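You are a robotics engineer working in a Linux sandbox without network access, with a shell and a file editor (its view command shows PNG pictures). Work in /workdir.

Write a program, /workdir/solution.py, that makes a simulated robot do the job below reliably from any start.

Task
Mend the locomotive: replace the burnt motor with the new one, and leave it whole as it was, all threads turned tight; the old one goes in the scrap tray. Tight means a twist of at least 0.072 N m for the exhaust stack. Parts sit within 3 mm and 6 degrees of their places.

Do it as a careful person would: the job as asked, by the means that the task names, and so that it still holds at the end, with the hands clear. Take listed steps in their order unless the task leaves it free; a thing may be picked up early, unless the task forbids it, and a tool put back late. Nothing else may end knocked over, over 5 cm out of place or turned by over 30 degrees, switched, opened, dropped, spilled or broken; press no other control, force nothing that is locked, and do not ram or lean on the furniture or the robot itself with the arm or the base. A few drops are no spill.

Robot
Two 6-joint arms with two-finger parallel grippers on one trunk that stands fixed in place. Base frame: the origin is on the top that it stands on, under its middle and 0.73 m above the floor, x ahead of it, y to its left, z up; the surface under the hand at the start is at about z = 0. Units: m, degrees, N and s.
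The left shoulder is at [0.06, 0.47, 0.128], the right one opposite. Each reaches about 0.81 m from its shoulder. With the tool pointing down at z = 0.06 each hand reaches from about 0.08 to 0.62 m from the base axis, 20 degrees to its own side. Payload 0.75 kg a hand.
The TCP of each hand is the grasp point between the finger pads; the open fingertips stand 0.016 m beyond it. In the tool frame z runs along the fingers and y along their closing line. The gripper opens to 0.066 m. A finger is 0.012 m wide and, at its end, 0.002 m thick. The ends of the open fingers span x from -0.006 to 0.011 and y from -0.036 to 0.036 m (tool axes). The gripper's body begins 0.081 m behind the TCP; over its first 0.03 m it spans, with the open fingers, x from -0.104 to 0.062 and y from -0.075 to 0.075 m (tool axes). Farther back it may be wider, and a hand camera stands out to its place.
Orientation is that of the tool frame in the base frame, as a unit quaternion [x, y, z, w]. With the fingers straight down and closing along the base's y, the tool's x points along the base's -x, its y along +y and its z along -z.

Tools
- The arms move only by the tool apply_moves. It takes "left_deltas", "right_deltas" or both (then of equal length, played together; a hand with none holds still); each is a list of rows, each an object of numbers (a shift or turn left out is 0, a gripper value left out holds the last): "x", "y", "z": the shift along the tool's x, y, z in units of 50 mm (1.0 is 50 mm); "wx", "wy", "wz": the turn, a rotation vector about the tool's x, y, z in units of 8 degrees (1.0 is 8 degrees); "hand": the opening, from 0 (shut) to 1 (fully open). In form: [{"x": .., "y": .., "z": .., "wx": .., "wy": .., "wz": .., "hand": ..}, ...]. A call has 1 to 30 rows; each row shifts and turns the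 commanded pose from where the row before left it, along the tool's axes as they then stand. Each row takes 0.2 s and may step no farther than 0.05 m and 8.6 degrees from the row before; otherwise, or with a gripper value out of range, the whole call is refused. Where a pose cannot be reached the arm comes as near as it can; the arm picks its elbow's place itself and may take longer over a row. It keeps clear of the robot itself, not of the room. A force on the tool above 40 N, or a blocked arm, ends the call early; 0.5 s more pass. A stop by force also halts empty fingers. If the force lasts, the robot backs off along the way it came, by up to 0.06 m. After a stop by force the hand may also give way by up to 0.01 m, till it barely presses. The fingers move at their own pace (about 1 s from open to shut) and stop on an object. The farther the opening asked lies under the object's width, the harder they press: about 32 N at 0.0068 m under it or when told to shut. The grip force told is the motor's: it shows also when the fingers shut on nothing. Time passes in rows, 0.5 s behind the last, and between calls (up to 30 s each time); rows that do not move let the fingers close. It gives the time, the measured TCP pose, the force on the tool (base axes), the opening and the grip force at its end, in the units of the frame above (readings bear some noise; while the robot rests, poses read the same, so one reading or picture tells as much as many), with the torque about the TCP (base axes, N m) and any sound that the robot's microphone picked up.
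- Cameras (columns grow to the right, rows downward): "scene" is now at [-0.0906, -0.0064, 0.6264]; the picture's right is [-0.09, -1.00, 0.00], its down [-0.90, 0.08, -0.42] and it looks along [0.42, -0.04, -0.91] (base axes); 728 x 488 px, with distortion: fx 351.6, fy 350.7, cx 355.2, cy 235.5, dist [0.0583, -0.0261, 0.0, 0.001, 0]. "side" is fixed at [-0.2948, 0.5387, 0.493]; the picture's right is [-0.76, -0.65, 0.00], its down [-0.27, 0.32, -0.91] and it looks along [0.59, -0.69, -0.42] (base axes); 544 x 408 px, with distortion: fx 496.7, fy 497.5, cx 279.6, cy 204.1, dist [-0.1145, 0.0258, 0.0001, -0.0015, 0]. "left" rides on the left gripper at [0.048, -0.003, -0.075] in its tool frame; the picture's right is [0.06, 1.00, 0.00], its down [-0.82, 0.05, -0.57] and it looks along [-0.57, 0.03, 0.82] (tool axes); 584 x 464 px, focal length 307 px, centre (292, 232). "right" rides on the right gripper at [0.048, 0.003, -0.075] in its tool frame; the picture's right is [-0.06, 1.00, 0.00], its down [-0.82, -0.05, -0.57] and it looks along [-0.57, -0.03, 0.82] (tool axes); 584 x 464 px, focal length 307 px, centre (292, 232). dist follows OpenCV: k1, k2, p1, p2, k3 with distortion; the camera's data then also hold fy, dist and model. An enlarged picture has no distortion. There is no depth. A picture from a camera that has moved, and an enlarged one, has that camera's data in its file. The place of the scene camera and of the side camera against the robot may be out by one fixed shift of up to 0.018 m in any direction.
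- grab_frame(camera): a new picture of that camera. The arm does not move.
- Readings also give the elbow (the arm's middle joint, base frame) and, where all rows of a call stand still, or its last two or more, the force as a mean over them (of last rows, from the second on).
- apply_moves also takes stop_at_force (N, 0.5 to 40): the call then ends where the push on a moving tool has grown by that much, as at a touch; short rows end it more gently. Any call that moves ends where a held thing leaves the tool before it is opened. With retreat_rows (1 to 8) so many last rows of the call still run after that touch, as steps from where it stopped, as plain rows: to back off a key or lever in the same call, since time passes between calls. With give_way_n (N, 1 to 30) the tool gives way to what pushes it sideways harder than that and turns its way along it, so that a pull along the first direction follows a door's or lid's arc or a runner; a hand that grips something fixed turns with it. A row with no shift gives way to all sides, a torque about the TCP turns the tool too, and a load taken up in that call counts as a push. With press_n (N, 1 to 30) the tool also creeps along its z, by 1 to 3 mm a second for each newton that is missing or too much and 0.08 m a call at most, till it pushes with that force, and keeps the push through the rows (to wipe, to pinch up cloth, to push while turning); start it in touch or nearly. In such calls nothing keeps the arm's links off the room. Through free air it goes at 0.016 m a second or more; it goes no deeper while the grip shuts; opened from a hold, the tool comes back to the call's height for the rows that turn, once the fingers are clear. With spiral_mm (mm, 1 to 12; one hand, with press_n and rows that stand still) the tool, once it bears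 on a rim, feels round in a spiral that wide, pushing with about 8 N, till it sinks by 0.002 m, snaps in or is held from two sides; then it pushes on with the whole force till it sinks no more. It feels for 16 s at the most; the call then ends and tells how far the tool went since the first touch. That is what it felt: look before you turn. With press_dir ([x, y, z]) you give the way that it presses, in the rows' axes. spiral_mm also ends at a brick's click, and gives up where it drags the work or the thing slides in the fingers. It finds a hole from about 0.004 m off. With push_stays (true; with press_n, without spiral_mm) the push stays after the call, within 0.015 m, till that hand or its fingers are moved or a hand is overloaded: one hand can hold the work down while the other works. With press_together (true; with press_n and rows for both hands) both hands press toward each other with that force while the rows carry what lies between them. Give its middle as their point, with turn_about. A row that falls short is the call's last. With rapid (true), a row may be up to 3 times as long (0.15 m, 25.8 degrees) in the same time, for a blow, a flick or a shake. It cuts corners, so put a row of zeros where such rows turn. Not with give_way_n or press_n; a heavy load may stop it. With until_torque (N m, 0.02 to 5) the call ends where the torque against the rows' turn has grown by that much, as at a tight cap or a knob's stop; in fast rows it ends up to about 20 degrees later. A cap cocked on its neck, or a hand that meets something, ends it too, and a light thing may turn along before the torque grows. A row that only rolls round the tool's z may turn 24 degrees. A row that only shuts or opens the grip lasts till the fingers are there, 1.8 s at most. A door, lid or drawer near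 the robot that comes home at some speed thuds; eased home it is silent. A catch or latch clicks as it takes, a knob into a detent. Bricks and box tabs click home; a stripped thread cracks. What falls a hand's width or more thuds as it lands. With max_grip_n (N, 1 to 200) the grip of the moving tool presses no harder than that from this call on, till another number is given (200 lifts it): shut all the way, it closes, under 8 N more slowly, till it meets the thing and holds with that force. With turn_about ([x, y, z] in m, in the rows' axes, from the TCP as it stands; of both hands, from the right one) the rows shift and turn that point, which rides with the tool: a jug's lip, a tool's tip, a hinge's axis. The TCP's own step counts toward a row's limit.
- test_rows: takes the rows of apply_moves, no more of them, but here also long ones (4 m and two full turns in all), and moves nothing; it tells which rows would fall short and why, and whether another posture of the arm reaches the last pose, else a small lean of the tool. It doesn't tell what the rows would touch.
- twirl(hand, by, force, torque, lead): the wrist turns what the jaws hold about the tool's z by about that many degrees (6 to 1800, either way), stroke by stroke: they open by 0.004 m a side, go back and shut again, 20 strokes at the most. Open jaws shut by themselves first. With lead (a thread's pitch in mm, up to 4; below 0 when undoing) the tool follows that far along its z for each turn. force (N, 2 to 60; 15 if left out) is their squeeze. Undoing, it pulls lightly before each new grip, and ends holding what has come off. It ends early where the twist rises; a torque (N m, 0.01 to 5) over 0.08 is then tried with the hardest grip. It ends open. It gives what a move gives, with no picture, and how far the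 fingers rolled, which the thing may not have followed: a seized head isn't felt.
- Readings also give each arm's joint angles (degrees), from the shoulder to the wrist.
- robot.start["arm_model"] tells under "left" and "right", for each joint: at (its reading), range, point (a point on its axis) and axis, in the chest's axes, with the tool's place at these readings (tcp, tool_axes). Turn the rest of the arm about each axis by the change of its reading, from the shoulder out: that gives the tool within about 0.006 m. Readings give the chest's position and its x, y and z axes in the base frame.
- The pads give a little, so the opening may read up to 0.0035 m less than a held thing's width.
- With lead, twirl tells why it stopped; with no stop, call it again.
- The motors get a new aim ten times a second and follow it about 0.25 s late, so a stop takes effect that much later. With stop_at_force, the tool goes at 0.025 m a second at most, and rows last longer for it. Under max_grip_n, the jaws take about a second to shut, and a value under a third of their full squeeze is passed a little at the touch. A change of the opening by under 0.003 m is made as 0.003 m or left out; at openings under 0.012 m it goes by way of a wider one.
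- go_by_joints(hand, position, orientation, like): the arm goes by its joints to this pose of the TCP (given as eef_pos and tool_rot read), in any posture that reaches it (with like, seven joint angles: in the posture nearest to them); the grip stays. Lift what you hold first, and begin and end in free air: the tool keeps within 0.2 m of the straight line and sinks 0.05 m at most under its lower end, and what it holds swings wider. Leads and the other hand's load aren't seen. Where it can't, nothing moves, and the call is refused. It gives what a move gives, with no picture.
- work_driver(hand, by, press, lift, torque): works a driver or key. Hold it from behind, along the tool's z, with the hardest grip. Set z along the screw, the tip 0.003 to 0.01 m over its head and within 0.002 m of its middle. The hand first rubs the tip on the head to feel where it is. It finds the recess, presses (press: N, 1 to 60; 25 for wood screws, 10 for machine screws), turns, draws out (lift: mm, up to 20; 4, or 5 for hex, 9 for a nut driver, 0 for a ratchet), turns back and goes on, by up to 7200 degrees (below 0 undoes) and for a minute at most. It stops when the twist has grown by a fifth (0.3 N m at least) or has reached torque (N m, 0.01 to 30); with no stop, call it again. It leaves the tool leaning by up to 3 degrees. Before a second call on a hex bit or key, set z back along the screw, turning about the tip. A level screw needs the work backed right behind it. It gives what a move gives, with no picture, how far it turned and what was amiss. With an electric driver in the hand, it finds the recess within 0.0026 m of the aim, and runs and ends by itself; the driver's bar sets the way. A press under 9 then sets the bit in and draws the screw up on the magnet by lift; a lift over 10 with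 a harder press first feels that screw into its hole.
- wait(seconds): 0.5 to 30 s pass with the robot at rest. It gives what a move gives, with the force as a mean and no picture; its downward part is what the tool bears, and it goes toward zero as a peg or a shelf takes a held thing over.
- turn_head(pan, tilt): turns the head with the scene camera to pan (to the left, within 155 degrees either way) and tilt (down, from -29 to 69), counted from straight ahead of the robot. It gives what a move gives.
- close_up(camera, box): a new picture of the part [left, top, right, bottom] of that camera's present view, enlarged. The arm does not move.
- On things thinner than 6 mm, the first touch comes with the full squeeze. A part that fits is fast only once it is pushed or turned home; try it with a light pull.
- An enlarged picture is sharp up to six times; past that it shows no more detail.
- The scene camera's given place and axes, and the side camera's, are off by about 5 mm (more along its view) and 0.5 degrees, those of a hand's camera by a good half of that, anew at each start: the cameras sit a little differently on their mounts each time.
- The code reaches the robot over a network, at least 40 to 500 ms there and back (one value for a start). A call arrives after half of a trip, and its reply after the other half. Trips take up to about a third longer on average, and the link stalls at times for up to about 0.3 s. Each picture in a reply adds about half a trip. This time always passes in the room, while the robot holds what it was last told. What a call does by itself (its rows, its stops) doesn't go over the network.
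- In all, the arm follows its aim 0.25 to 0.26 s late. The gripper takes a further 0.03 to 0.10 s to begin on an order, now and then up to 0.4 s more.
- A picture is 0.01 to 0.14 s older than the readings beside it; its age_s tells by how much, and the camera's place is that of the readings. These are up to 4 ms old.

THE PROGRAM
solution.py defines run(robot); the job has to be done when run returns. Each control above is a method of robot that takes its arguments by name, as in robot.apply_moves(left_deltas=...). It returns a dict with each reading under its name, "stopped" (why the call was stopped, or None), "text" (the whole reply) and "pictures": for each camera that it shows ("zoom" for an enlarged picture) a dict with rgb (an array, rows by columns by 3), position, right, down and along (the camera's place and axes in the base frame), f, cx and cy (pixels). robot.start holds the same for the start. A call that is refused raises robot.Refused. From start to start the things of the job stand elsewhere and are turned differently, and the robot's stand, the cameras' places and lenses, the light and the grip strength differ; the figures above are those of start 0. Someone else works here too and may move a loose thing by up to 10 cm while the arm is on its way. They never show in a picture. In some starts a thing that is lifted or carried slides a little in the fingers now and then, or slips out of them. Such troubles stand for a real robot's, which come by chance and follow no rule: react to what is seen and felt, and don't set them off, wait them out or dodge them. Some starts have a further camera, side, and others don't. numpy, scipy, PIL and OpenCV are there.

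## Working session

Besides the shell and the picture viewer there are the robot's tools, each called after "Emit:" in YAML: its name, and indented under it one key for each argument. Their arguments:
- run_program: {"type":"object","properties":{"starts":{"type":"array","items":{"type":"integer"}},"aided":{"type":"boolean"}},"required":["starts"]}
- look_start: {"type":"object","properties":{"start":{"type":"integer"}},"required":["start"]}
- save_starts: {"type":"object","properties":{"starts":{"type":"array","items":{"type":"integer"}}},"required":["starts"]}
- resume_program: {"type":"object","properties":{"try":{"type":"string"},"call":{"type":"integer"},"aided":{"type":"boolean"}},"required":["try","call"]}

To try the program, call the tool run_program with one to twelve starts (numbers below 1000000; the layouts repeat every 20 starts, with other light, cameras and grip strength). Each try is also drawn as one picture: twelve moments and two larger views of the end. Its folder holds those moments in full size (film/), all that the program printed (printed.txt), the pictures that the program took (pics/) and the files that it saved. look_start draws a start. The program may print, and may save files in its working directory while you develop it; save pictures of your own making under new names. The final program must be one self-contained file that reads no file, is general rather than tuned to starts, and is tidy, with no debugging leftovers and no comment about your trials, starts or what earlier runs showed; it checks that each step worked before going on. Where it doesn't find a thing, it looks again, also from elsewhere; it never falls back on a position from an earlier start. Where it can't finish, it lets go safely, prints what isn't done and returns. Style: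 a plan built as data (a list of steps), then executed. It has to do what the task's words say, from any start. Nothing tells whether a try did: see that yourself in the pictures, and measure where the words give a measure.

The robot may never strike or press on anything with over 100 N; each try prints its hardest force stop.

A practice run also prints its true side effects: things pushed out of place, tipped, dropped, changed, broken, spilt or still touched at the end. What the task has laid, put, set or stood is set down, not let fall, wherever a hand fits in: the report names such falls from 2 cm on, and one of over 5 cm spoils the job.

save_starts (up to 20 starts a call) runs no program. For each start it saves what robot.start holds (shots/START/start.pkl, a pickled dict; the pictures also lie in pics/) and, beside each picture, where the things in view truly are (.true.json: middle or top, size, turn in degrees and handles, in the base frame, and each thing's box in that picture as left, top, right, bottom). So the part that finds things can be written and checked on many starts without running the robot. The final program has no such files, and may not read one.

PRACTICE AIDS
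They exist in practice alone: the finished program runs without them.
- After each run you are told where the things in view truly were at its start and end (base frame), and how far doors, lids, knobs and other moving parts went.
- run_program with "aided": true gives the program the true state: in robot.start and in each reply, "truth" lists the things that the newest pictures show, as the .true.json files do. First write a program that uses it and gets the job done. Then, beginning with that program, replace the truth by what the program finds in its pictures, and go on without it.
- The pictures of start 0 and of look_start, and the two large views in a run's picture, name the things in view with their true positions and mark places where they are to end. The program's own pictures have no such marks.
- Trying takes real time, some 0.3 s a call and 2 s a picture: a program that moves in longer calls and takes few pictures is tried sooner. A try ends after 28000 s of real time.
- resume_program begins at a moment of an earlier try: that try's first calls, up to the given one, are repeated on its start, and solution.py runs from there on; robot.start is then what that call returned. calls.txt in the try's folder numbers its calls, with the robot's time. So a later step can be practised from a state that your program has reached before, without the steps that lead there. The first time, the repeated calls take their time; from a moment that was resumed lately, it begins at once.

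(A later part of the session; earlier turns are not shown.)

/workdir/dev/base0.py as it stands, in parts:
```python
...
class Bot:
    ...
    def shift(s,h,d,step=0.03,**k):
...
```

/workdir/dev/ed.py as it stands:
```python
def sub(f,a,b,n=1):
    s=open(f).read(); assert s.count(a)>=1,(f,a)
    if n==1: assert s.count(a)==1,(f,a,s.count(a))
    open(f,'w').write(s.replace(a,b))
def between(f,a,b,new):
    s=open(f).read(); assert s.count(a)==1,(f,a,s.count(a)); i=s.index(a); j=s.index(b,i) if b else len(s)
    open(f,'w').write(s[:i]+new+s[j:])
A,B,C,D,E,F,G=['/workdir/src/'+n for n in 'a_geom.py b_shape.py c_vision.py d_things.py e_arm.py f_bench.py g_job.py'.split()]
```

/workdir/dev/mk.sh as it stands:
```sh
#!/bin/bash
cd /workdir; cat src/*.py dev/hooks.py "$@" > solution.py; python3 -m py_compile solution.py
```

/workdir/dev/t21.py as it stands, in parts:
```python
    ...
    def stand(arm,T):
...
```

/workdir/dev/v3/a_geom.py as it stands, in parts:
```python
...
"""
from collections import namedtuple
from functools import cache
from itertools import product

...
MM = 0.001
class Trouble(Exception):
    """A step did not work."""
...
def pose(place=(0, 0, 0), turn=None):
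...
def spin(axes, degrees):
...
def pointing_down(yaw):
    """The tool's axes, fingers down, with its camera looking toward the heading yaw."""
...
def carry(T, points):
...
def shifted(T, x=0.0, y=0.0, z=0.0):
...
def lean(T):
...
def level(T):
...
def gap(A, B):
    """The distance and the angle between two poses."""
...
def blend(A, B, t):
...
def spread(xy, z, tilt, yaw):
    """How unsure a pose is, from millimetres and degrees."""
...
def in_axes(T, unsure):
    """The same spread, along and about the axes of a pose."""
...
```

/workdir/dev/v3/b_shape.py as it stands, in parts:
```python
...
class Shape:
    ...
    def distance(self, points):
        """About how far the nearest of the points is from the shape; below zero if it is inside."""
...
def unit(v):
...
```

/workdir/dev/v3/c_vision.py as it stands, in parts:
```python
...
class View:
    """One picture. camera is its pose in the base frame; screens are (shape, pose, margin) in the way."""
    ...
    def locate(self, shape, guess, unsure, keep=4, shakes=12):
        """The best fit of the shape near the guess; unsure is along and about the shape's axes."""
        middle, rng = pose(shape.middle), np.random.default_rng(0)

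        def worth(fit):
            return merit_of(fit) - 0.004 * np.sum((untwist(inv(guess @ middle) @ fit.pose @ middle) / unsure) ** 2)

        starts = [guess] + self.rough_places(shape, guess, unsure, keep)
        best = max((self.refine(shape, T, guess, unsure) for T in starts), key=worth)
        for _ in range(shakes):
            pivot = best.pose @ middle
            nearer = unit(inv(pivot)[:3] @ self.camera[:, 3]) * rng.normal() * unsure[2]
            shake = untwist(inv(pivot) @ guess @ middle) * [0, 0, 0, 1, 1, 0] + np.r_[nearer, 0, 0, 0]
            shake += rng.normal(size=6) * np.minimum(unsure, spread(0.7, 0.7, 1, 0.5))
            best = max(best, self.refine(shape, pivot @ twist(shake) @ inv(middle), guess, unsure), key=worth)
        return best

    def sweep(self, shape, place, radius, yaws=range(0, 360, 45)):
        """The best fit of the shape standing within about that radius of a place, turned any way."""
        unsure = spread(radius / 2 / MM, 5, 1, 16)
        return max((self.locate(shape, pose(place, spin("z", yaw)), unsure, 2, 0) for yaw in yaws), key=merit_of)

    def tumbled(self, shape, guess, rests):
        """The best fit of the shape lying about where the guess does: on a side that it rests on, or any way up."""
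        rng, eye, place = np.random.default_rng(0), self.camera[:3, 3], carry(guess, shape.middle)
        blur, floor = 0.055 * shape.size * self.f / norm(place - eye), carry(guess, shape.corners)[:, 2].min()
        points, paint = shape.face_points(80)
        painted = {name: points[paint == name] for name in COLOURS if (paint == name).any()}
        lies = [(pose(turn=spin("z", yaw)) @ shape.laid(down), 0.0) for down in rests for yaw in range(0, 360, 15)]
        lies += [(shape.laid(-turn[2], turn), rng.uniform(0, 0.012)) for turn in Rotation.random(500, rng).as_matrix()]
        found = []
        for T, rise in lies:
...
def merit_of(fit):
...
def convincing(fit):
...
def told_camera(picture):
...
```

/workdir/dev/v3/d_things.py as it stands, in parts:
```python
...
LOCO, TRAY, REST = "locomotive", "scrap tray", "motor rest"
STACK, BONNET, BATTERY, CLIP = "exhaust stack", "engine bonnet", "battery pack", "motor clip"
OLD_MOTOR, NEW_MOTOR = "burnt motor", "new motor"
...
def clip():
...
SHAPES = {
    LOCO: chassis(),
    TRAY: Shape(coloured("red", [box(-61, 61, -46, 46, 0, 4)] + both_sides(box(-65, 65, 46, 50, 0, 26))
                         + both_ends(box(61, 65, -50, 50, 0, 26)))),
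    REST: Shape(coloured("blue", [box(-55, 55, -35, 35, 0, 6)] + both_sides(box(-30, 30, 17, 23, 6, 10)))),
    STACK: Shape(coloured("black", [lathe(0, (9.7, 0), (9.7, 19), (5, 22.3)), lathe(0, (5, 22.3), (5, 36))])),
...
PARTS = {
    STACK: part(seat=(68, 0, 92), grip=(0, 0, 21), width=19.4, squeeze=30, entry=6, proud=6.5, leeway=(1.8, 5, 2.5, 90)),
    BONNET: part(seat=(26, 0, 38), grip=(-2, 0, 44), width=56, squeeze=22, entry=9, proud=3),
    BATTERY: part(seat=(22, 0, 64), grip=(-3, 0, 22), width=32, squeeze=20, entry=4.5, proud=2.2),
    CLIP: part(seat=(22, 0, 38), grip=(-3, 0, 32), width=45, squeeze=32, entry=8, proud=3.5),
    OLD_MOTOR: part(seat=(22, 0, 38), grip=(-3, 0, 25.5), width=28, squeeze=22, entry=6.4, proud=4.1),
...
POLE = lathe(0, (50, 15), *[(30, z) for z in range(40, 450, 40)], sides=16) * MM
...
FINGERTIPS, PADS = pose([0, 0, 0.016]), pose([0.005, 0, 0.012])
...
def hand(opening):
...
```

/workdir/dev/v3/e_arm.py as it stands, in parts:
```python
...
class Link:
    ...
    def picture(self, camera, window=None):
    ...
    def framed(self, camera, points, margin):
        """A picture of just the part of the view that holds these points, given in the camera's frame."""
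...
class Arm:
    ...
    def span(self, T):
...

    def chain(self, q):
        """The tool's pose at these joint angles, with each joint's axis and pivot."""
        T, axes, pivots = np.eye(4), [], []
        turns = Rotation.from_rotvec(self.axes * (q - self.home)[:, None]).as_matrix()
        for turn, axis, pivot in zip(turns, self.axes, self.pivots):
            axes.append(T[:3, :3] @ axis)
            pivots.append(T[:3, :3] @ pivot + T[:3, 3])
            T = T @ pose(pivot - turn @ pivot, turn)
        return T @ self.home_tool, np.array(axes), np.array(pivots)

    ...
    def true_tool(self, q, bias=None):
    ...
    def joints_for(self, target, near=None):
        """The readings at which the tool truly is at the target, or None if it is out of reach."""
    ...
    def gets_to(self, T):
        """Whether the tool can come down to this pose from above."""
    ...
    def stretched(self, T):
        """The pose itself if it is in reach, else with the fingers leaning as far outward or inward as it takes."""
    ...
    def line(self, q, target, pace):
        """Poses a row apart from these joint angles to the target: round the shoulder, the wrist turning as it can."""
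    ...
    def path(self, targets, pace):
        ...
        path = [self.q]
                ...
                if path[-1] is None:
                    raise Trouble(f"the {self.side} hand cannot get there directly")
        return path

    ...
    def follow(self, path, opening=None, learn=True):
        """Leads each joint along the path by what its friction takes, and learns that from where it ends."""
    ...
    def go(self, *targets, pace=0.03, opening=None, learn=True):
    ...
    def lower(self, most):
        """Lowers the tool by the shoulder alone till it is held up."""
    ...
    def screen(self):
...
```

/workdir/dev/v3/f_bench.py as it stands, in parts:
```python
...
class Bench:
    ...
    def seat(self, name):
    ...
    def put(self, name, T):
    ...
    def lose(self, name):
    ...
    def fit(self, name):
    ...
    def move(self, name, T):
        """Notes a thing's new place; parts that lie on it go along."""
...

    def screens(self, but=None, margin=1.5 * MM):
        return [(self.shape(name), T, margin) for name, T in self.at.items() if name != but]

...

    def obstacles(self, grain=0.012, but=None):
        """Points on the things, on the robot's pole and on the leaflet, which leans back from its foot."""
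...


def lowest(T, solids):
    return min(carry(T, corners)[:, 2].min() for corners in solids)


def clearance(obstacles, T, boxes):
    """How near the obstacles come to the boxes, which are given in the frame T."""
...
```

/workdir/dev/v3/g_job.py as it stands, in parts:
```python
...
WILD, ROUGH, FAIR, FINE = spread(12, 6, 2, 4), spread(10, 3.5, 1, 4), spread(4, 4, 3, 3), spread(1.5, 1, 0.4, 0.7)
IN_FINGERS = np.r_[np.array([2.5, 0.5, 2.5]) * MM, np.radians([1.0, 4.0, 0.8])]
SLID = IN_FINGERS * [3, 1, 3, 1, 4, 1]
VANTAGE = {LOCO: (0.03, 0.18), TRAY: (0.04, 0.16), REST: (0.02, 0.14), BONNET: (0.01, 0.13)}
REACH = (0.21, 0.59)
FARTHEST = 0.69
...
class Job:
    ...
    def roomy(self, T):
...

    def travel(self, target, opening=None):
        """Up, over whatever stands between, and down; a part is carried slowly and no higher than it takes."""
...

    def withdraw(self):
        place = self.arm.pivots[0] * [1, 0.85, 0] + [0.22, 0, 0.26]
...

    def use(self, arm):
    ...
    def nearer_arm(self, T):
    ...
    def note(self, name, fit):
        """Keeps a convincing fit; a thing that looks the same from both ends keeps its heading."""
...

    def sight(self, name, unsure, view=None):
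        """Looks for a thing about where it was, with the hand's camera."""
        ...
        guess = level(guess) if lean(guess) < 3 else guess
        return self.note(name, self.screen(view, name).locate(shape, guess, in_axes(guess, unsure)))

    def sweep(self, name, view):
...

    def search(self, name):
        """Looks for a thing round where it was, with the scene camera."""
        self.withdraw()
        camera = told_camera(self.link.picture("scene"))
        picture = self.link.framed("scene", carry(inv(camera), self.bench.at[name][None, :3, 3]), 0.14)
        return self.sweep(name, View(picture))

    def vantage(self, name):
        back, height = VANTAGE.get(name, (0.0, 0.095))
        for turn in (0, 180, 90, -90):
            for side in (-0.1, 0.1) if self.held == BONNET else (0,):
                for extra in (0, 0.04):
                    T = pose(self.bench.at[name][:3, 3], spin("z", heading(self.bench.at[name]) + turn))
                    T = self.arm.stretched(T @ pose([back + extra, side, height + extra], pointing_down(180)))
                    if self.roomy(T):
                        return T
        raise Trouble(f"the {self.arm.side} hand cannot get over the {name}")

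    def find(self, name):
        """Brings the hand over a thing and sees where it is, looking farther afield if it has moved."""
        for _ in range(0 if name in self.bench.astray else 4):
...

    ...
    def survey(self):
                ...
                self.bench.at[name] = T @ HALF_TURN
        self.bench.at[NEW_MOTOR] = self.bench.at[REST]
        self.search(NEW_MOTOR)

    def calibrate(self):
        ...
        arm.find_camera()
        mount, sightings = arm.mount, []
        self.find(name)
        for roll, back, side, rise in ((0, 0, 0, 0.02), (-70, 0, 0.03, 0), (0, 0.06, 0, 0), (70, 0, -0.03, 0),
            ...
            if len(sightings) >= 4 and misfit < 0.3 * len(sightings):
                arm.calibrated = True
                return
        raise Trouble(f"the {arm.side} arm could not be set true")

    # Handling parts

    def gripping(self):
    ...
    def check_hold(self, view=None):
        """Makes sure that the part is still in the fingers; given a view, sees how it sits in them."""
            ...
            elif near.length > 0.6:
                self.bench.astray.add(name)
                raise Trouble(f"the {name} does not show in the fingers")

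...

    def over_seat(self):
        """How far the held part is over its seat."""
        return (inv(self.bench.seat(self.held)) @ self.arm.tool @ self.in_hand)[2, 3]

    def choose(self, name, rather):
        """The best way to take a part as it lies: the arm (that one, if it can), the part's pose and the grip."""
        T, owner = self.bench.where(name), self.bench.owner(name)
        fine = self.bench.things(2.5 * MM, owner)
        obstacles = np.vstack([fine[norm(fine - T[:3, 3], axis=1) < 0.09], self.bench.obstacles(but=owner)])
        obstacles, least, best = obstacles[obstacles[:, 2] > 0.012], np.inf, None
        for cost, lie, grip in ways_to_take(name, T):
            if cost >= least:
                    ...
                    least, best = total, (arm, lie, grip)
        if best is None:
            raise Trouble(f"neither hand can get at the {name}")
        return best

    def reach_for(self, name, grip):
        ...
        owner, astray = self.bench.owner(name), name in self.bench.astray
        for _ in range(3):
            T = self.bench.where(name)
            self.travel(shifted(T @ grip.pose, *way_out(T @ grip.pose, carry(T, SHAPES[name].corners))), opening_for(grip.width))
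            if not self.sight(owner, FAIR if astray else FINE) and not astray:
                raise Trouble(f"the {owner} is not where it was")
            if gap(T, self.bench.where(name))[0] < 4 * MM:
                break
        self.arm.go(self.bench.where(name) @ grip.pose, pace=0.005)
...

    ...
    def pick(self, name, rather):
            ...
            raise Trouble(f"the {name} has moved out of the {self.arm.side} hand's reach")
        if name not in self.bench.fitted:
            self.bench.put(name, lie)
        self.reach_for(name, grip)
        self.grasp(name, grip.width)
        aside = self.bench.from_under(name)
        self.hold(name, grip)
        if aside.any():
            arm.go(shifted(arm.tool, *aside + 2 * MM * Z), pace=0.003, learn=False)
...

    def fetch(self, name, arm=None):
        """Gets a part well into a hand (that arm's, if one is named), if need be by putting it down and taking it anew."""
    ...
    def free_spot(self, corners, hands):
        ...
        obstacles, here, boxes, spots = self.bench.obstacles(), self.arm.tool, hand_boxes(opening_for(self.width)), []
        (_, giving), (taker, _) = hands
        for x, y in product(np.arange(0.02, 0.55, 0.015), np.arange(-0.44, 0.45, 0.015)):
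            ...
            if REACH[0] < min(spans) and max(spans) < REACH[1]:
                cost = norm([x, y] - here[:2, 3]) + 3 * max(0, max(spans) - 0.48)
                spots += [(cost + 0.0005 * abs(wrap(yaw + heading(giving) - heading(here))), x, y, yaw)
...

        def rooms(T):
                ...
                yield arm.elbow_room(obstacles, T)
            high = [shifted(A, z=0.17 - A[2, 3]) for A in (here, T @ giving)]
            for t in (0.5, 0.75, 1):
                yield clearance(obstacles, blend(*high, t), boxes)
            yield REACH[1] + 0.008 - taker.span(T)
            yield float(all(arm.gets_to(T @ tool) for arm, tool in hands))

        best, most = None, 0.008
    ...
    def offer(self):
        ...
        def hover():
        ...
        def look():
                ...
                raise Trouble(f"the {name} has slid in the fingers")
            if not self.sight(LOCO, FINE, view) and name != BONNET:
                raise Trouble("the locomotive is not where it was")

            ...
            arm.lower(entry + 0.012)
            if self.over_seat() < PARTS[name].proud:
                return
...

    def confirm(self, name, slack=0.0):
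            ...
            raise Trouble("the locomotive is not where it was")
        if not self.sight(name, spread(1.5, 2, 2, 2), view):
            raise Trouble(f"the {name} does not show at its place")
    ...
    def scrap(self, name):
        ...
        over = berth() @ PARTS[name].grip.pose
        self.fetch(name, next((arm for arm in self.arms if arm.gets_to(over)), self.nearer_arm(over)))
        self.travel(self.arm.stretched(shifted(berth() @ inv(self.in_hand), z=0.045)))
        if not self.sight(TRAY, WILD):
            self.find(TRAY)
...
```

```bash
cd /workdir/dev; grep -l "not where it was" ../runs/03[345]*/log.txt; cat > e1.py <<'EOF'
from ed import *
sub(A,'''from collections import namedtuple
''','''from collections import namedtuple
from contextlib import suppress
''')
sub(C,'''    def sweep(self, shape, place, radius''','''    def verify(self, shape, guess, unsure, *wider):
        """The fit near the guess, unless a wider search finds one that is clearly better."""
        near, *far = (self.locate(shape, guess, axes) for axes in (unsure, *wider))
        return max([near, *filter(convincing, far)], key=lambda fit: merit_of(fit) + 0.07 * (fit is near))

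    def sweep(self, shape, place, radius''')
# bench
sub(F,'''    def screens(self, but=None''','''    def shift(self, by):
        self.at = {name: shifted(T, *by) for name, T in self.at.items()}
        self.paper = self.paper + by

    def screens(self, but=None''')
between(F,'    def obstacles(self','\n\ndef lowest','''    def tall(self):
        """Points on the robot's pole and on the leaflet, which leans back from its foot."""
        return np.vstack([POLE] + [self.paper + [0.36 * z, 0, z] for z in np.arange(0, 0.3, 0.03)])

    def obstacles(self, grain=0.012, but=None):
        return np.vstack([self.things(grain, but), self.tall()])
''')
# arm
sub(E,'''    def chain(self, q):''','''    def drawn_in(self, T, span):
        """The pose moved straight toward the shoulder till it is that far from it."""
        return shifted(T, *(self.pivots[0, :2] - T[:2, 3]) * (1 - span / self.span(T)))

    def chain(self, q):''')
sub(E,'''cannot get there directly")''','''cannot get there")''')
# job
sub(G,'''SLID = IN_FINGERS * [3, 1, 3, 1, 4, 1]
''','''SLID = IN_FINGERS * [3, 1, 3, 1, 4, 1]
SEATED, UNSEATED, MOVED = spread(1, 1.2, 0.8, 1.5), spread(2, 2.5, 5, 3), spread(20, 1.5, 0.7, 6)
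''')
between(G,'    def travel(self','    def withdraw','''    def way_to(self, target, reach):
        """Up, over whatever stands between, and down, swinging within that reach of the shoulder; a part is
        carried slowly and no higher than it takes. Gives how much that crowds the tall things, and the path."""
        arm, things, bulk, height = self.arm, self.bench.things(4 * MM), self.bulk(), 0.0
        floor, pace = (0.035, 0.015) if self.held else (0.07, 0.03)
        margin = 0.009 if self.held and arm is self.arms[0] else 0.022
        here, q = arm.tool, arm.q
        bends = [arm.stretched(arm.drawn_in(T, reach)) for T in (here, target) if arm.span(T) > reach]
        for corner in bends + [target]:
            for T in [arm.true_tool(q)] + arm.line(q, corner, 0.008):
                A = shifted(T, z=max(0, height - T[2, 3]))
                while lowest(A, bulk) < floor or clearance(things, A, bulk) < margin:
                    A = shifted(A, z=5 * MM)
                    height = A[2, 3]
            q = arm.joints_for(corner)
        over = [arm.stretched(shifted(T, z=max(0, height - T[2, 3])))
                for T in (here, *bends, target) if T[2, 3] < height or T is not here and T is not target]
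        path = arm.path(over + [target], pace)
        room = np.array([clearance(self.bench.tall(), arm.true_tool(q), bulk) for q in path])
        return np.maximum(np.clip(0.8 * min(room[0], room[-1]), 4 * MM, 0.02) - room, 0).sum(), path

    def travel(self, target, opening=None):
        ways = []
        for reach in (1, 0.4, 0.34, 0.28, 0.23):
            with suppress(Trouble):
                ways.append(self.way_to(target, reach))
            if ways and ways[-1][0] == 0:
                break
        if not ways:
            raise Trouble(f"the {self.arm.side} hand cannot get there")
        self.arm.follow(min(ways, key=first)[1], opening)

''')
between(G,'    def sight(self','    def sweep(self','''    def sight(self, name, *unsure, view=None):
        """Looks for a thing about where it was, with the hand's camera; given a second spread, also farther off."""
        shape, guess = self.bench.shape(name), self.bench.at[name]
        view = view or self.arm.view(carry(guess, shape.corners), 0.006 + 2.5 * unsure[-1][0])
        guess = level(guess) if lean(guess) < 3 else guess
        return self.note(name, self.screen(view, name).verify(shape, guess, *(in_axes(guess, axes) for axes in unsure)))

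''')
between(G,'    def search(self','    def find(self','''    def search(self, name):
        """Looks for a thing round where it was, with the scene camera, which tells its height poorly."""
        self.withdraw()
        place, camera = self.bench.at[name][:3, 3], told_camera(self.link.picture("scene"))
        found = self.sweep(name, View(self.link.framed("scene", carry(inv(camera), [place]), 0.14)))
        self.bench.move(name, shifted(self.bench.at[name], z=place[2] - self.bench.at[name][2, 3]))
        return found

    def vantage(self, name):
        """A place for the hand from which a thing shows well, past the bonnet if that is held."""
        back, height = VANTAGE.get(name, (0.0, 0.095))
        sides = (-0.75, 0.75) if self.held == BONNET else (0,)
        for turn, z, side in product((0, 180, 90, -90), (height, height + 0.04), sides):
            T = level(self.bench.at[name]) @ pose(turn=spin("z", turn))
            T = self.arm.stretched(T @ pose([back + z - height, side * z, z], pointing_down(180)))
            if self.roomy(T):
                return T
        raise Trouble(f"the {self.arm.side} hand cannot get over the {name}")

''')
sub(G,"self.bench.at[NEW_MOTOR] = self.bench.at[REST]\n","self.bench.at[NEW_MOTOR] = shifted(self.bench.at[REST], z=6 * MM)\n")
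sub(G,'''        mount, sightings = arm.mount, []
''','''        mount, sightings, expected = arm.mount, [], self.bench.at[name]
''')
sub(G,'''                arm.calibrated = True
                return
''','''                arm.calibrated = True
                if gap(expected, stand)[0] < 0.035:
                    self.bench.move(name, pose(expected[:3, 3] * [1, 1, 0], stand[:3, :3]))
                    self.bench.shift((stand - expected)[:3, 3] * [1, 1, 0])
                return
''')
between(G,'''            self.screen(view, name)
            near, far''','''                self.bench.astray.add(name)
                raise Trouble(f"the {name} does not show in''','''            fit = self.screen(view, name).verify(SHAPES[name], self.arm.tool @ self.in_hand,
                                                 in_axes(self.in_hand, IN_FINGERS), in_axes(self.in_hand, SLID))
            if convincing(fit):
                self.in_hand = inv(self.arm.tool) @ fit.pose
            elif fit.length > 0.6:
''')
between(G,'    def over_seat','    def choose','''    def over_seat(self):
        """How far the held part is over its seat, at its higher end."""
        corners = SHAPES[self.held].corners
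        return (carry(inv(self.bench.seat(self.held)) @ self.arm.tool @ self.in_hand, corners) - corners)[:, 2].max()

''')
sub(G,'''the part's pose and the grip."""
        T, owner''','''the part's pose and the grip, if any."""
        T, owner''')
sub(G,'''        obstacles, least, best = obstacles[obstacles[:, 2] > 0.012], np.inf, None
''','''        obstacles, least = obstacles[obstacles[:, 2] > 0.012], np.inf
        best = self.arm if self.arm.span(T) < REACH[1] else self.nearer_arm(T), T, None
''')
sub(G,'''        if best is None:
            raise Trouble(f"neither hand can get at the {name}")
        return best
''','''        return best

    def nudge(self, name):
        """Sets the shut fingers on a part that no grip suits, and drags it a little way toward more room."""
        arm, obstacles = self.arm, self.bench.obstacles(5 * MM, name)
        skin = carry(self.bench.at[name], SHAPES[name].skin(4 * MM))
        top, away = max(skin, key=lambda point: point[2] - norm((point - skin.mean(0))[:2])), skin.mean(0) - obstacles
        stands = [arm.stretched(pose(top, pointing_down(yaw)) @ inv(FINGERTIPS)) for yaw in range(0, 360, 30)]
        T = max(stands, key=lambda T: arm.gets_to(T) + hand(0).distance(carry(inv(T), obstacles)))
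        way = unit(norm(away, axis=1) ** -5 @ away * [1, 1, 0]) + 5 * (arm.drawn_in(T, 0.4) - T)[:3, 3]
        self.bench.lose(name)
        self.travel(shifted(T, z=0.009), opening=0)
        arm.lower(0.03)
        arm.go(shifted(arm.tool, *0.025 * unit(way) - 3 * MM * Z), pace=0.005, learn=False)
        arm.go(shifted(arm.tool, z=0.03), pace=0.008)
''')
sub(G,'''and not astray:
                raise Trouble(f"the {owner} is not where it was")''','''and not astray:
                if owner == name:
                    self.bench.lose(name)
                raise Trouble(f"the {owner} is not where it was")''')
sub(G,'''        if name not in self.bench.fitted:
            self.bench.put(name, lie)
        self.reach_for''','''        if name not in self.bench.fitted:
            self.bench.put(name, lie)
            if not grip:
                self.nudge(name)
        if not grip:
            raise Trouble(f"neither hand can get at the {name}")
        self.reach_for''')
sub(G,'''cost = norm([x, y] - here[:2, 3]) + 3''','''cost = abs(norm([x, y] - here[:2, 3]) - 0.04) + 3''')
sub(G,'''            high = [shifted(A, z=0.17 - A[2, 3]) for A in (here, T @ giving)]
            for t in (0.5, 0.75, 1):
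                yield clearance(obstacles, blend(*high, t), boxes)
            yield REACH[1] + 0.008 - taker.span(T)
            yield float(all(arm.gets_to(T @ tool) for arm, tool in hands))
''','''                yield clearance(obstacles, shifted(T @ tool, z=0.14), boxes)
            yield REACH[1] + 0.008 - taker.span(T)
            yield float(all(arm.gets_to(T @ tool) for arm, tool in hands))
            yield float(taker.gets_to(taker.drawn_in(T @ taking, taker.span(T @ taking) - 0.012)))
''')
sub(G,"(_, giving), (taker, _) = hands","(_, giving), (taker, taking) = hands")
sub(G,"self.sight(LOCO, FINE, view)","self.sight(LOCO, FINE, view=view)",2)
sub(G,"self.sight(name, spread(1.5, 2, 2, 2), view)","self.sight(name, SEATED, UNSEATED, view=view)")
sub(G,'''        for _ in range(3):
            arm.go(hover(), pace=0.005)''','''        for slack in (0, 0.4 * MM, 0.8 * MM):
            arm.go(hover(), pace=0.005)''')
sub(G,'''            if self.over_seat() < PARTS[name].proud:''','''            self.check_hold(arm.view())
            if self.over_seat() < PARTS[name].proud + slack:''')
sub(G,'''        self.fetch(name, next((arm for arm in self.arms if arm.gets_to(over)), self.nearer_arm(over)))
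''','''        self.use(next((arm for arm in self.arms if arm.gets_to(over)), self.nearer_arm(over)))
        self.find(TRAY)
        self.fetch(name, self.arm)
''')
sub(G,"if not self.sight(TRAY, WILD):","if not self.sight(TRAY, FINE, MOVED):")
sub(D,"entry=6, proud=6.5","entry=6, proud=4.4")
sub(D,"entry=9, proud=3)","entry=9, proud=3.5)")
EOF
python e1.py && ./mk.sh && cat t40.py
```

```text
../runs/033_start10/log.txt
../runs/033_start14/log.txt
../runs/033_start7/log.txt
../runs/034_start8/log.txt
../runs/035_start7/log.txt
from lib import *
import time
for name in PARTS:
    t=time.time(); g=grips(name); print(name,len(g),round(time.time()-t,1))
    shape=SHAPES[name]
    extra=[spin('x',a)@-Z for a in (30,40,68,80)] if 'motor' in name and name!=CLIP else [X] if name==CLIP else []
    for side in [s for _,*ss in LOOSE[name].rests for s in ss]+extra:
        T=shape.laid(side); t=time.time(); w=ways_to_take(name,T); dt=time.time()-t
        if not w: print('   ',side,'NONE'); continue
        c,lie,grip=w[0]; k,a,b=best_rest(name,grip); P=lie@grip.pose
        print('   ',side,f"n={len(w)} cost {c:.1f} w{grip.width*1000:.0f} pt",(carry(grip.pose,PADS[:3,3])*1000).round(),'pick d',-P[2,:3],'put d',-(a@grip.pose)[2,:3],'rest',-b[2,:3],'short',round(gap(a,b)[1]),f'{dt:.1f}s')
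```

```bash
cd /workdir; ls; ls dev; wc -l src/*.py; cat dev/mk.sh
```

```text
__pycache__
dev
ls_starts.py
pics
runs
shots
solution.py
src
start0
D.pkl
base0.py
bun.py
drop.py
drops.py
dv.py
dz.py
e1.py
e2.py
e3.py
e4.py
e5.py
ed.py
ext.pkl
fake.py
geo.py
hooks.py
inj.py
inner.pkl
kin0.py
lib.py
log.txt
lv.py
mk.sh
mont.py
plot.py
r.py
rob.py
seats.py
survey.pkl
t1.py
t10.py
t11.py
t12.py
t13.py
t14.py
t15.py
t16.py
t17.py
t18.py
t19.py
t2.py
t20.py
t21.py
t22.py
t23.py
t24.py
t25.py
t26.py
t27.py
t28.py
t3.py
t30.py
t31.py
t32.py
t33.py
t34.py
t35.py
t36.py
t37.py
t4.py
t40.py
t41.py
t42.py
t43.py
t44.py
t45.py
t46.py
t5.py
t50.py
t51.py
t52.py
t6.py
t7.py
t8.py
t9.py
v1
v2
v3
vis0.py
x.py
x1.py
x2.py
x3.py
x4.py
x5.py
x6.py
x7.py
x8.py
x9.py
xlib.py
  106 src/a_geom.py
  124 src/b_shape.py
  304 src/c_vision.py
  223 src/d_things.py
  353 src/e_arm.py
   99 src/f_bench.py
  710 src/g_job.py
 1919 total
#!/bin/bash
cd /workdir; cat src/*.py dev/hooks.py "$@" > solution.py; python3 -m py_compile solution.py
```

```bash
cd /workdir; cat src/a_geom.py src/b_shape.py
```

```text
"""Mends the toy locomotive: strips it, swaps the motor and builds it up again.

Things are found by fitting wire models to the pictures. Lengths are in metres and angles in
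degrees, except that the models are drawn in millimetres and joints are held in radians.
"""
from collections import namedtuple
from contextlib import suppress
from functools import cache
from itertools import product

import cv2
import numpy as np
from numpy.linalg import inv, norm
from scipy.ndimage import gaussian_filter, grey_opening, maximum_filter
from scipy.optimize import least_squares
from scipy.spatial import ConvexHull
from scipy.spatial.transform import Rotation

MM = 0.001


class Trouble(Exception):
    """A step did not work."""


# ---------------------------------------------------------------------------------- poses

def pose(place=(0, 0, 0), turn=None):
    T = np.eye(4)
    T[:3, 3] = place
    if turn is not None:
        T[:3, :3] = turn
    return T


def spin(axes, degrees):
    return Rotation.from_euler(axes, degrees, degrees=True).as_matrix()


def swing(start, end):
    """The shortest turn that takes one direction to another."""
    return Rotation.align_vectors([end], [start])[0]


def pointing_down(yaw):
    """The tool's axes, fingers down, with its camera looking toward the heading yaw."""
    return spin("z", yaw) @ np.diag([-1.0, 1.0, -1.0])


def twist(v):
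    return pose(v[:3], Rotation.from_rotvec(v[3:]).as_matrix())


def untwist(T):
    return np.r_[T[:3, 3], Rotation.from_matrix(T[:3, :3]).as_rotvec()]


def carry(T, points):
    return np.asarray(points, float) @ T[:3, :3].T + T[:3, 3]


def shifted(T, x=0.0, y=0.0, z=0.0):
    return pose([x, y, z]) @ T


def heading(T):
    return np.degrees(np.arctan2(T[1, 0], T[0, 0]))


def lean(T):
    return np.degrees(np.arccos(np.clip(T[2, 2], -1, 1)))


def level(T):
    return pose(T[:3, 3], spin("z", heading(T)))


def wrap(degrees):
    return (degrees + 180) % 360 - 180


def gap(A, B):
    """The distance and the angle between two poses."""
    v = untwist(inv(A) @ B)
    return norm(v[:3]), np.degrees(norm(v[3:]))


def blend(A, B, t):
    turn = Rotation.from_matrix(A[:3, :3].T @ B[:3, :3]).as_rotvec()
    return pose(A[:3, 3] + t * (B[:3, 3] - A[:3, 3]), A[:3, :3] @ Rotation.from_rotvec(t * turn).as_matrix())


def spread(xy, z, tilt, yaw):
    """How unsure a pose is, from millimetres and degrees."""
    return np.r_[np.array([xy, xy, z]) * MM, np.radians([tilt, tilt, yaw])]


def in_axes(T, unsure):
    """The same spread, along and about the axes of a pose."""
    return np.sqrt(unsure.reshape(2, 3) ** 2 @ T[:3, :3] ** 2).ravel()


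def first(pair):
    return pair[0]


# --------------------------------------------------------------------------------- models

def box(x0, x1, y0, y1, z0, z1):
    return np.array([[x, y, z] for x in (x0, x1) for y in (y0, y1) for z in (z0, z1)], float)


def bevelled(x0, x1, y0, y1, z0, z1, bevel):
    return np.vstack([box(x0, x1, y0, y1, z0, z1 - bevel), box(x0 + bevel, x1 - bevel, y0 + bevel, y1 - bevel, z1, z1)[::2]])


def lathe(x, *rings, sides=24):
    """An upright solid of revolution at x, from (radius, z) rings."""
    a = np.arange(sides) * 2 * np.pi / sides
    return np.vstack([np.c_[x + r * np.cos(a), r * np.sin(a), np.full(sides, z)] for r, z in rings])


def prism(x0, x1, outline):
    return np.array([[x, y, z] for x in (x0, x1) for y, z in outline], float)


def both_sides(*solids):
    return [points * [1, side, 1] for points in solids for side in (1, -1)]


def both_ends(*solids):
    return [points * [end, 1, 1] for points in solids for end in (1, -1)]


def coloured(colour, solids, at=(0, 0, 0)):
    return [(colour, points + at) for points in solids]


class Shape:
    """A rigid thing: (colour, corners) of convex solids, and lines. A solid without a colour only hides."""

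    def __init__(self, solids, lines=()):
        self.solids, self.lines = solids, lines
        self.corners = np.vstack([points for _, points in solids] + list(lines)) * MM
        planes, edges, first, base = [], [], [], 0
        facets, paint = [np.zeros((0, 3, 3))], []
        for colour, points in solids:
            hull = ConvexHull(points * MM)
            _, kept, face = np.unique(np.round(hull.equations * [1, 1, 1, 100], 4) + 0.0, axis=0,
                                      return_index=True, return_inverse=True)
            face = face.ravel() + len(planes)
            first.append(len(planes))
            planes.extend(hull.equations[kept])
            if colour:
                facets.append(hull.points[hull.simplices])
                paint += [colour] * len(face)
                edges += [(*np.delete(hull.simplices[i], j) + base, face[i], face[k])
                          for (i, j), k in np.ndenumerate(hull.neighbors) if k > i and face[k] != face[i]]
            base += len(points)
        for points in lines:
            edges += [(base + i, base + i + 1, -1, -1) for i in range(len(points) - 1)]
            base += len(points)
        self.planes, self.first = np.reshape(planes, (-1, 4)), first
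        self.edges = np.array(edges, int).reshape(-1, 4)
        normals = np.vstack([self.planes[:, :3], [0, 0, 0]])
        self.sharp = (normals[self.edges[:, 2]] * normals[self.edges[:, 3]]).sum(1) < np.cos(np.radians(28))
        self.facets, self.paint = np.vstack(facets), np.array(paint)
        self.middle, self.size = (self.corners.min(0) + self.corners.max(0)) / 2, norm(np.ptp(self.corners, axis=0))

    def laid(self, down, turn=np.eye(3)):
        """The shape's pose on the table, turned on the shortest way till that side of it is down."""
        T = pose(turn=swing(turn @ down, [0, 0, -1]).as_matrix() @ turn) @ pose(-self.middle)
        return shifted(T, z=-carry(T, self.corners)[:, 2].min())

    def turned(self, turn):
        """The move that turns the shape about its middle."""
        return pose(self.middle, turn) @ pose(-self.middle)

    @cache
    def skin(self, grain):
        """Points all over the shape, about that far apart."""
        points = np.vstack([self.corners, self.face_points(30000)[0]])
        return points[np.unique(np.round(points / grain), axis=0, return_index=True)[1]]

    def distance(self, points):
        """About how far the nearest of the points is from the shape; below zero if it is inside."""
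        return np.maximum.reduceat(points @ self.planes[:, :3].T + self.planes[:, 3], self.first, axis=1).min(initial=1)

    def hides(self, eye, points, margin=-0.15 * MM):
        """Which of the points lie behind the shape, seen from the eye."""
        if not self.first:
            return np.zeros(len(points), bool)
        height = self.planes[:, :3] @ eye + self.planes[:, 3] - margin
        rate = (points - eye) @ self.planes[:, :3].T + 1e-12
        t = -height / rate
        enter = np.maximum.reduceat(np.where(rate < 0, t, 0), self.first, axis=1)
        leave = np.minimum.reduceat(np.where(rate > 0, t, 1), self.first, axis=1)
        return (np.maximum(enter, 0) < np.minimum(leave, 1)).any(1)

    def edge_points(self, eye, step):
        """Points and directions on the edges that face the eye, about step radians apart."""
        front = np.r_[self.planes[:, :3] @ eye + self.planes[:, 3] > 0, True]
        a, b = front[self.edges[:, 2]], front[self.edges[:, 3]]
        edges = self.edges[(a != b) | (a & b & self.sharp)]
        A, B = self.corners[edges[:, 0]], self.corners[edges[:, 1]]
        length = norm(unit(A - eye) - unit(B - eye), axis=1) / step + 1e-9
        ends = np.cumsum(length)
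        u = np.arange(0.5, length.sum())
        k = np.searchsorted(ends, u)
        return B[k] + (A - B)[k] * ((ends[k] - u) / length[k])[:, None], unit(B - A)[k]

    @cache
    def face_points(self, count):
        """Points strewn over the faces, with their colours."""
        rng = np.random.default_rng(0)
        area = norm(np.cross(self.facets[:, 1] - self.facets[:, 0], self.facets[:, 2] - self.facets[:, 0]), axis=1)
        k = rng.choice(len(area), count, p=area / area.sum())
        return np.einsum("ij,ijk->ik", rng.dirichlet([1, 1, 1], count), self.facets[k]), self.paint[k]


def joined(placed):
    """One shape from (shape, pose) pairs."""
    return Shape([(colour, carry(T, points * MM) / MM) for shape, T in placed for colour, points in shape.solids],
                 [carry(T, points * MM) / MM for shape, T in placed for points in shape.lines])


def unit(v):
    return v / (norm(v, axis=-1, keepdims=True) + 1e-12)
```

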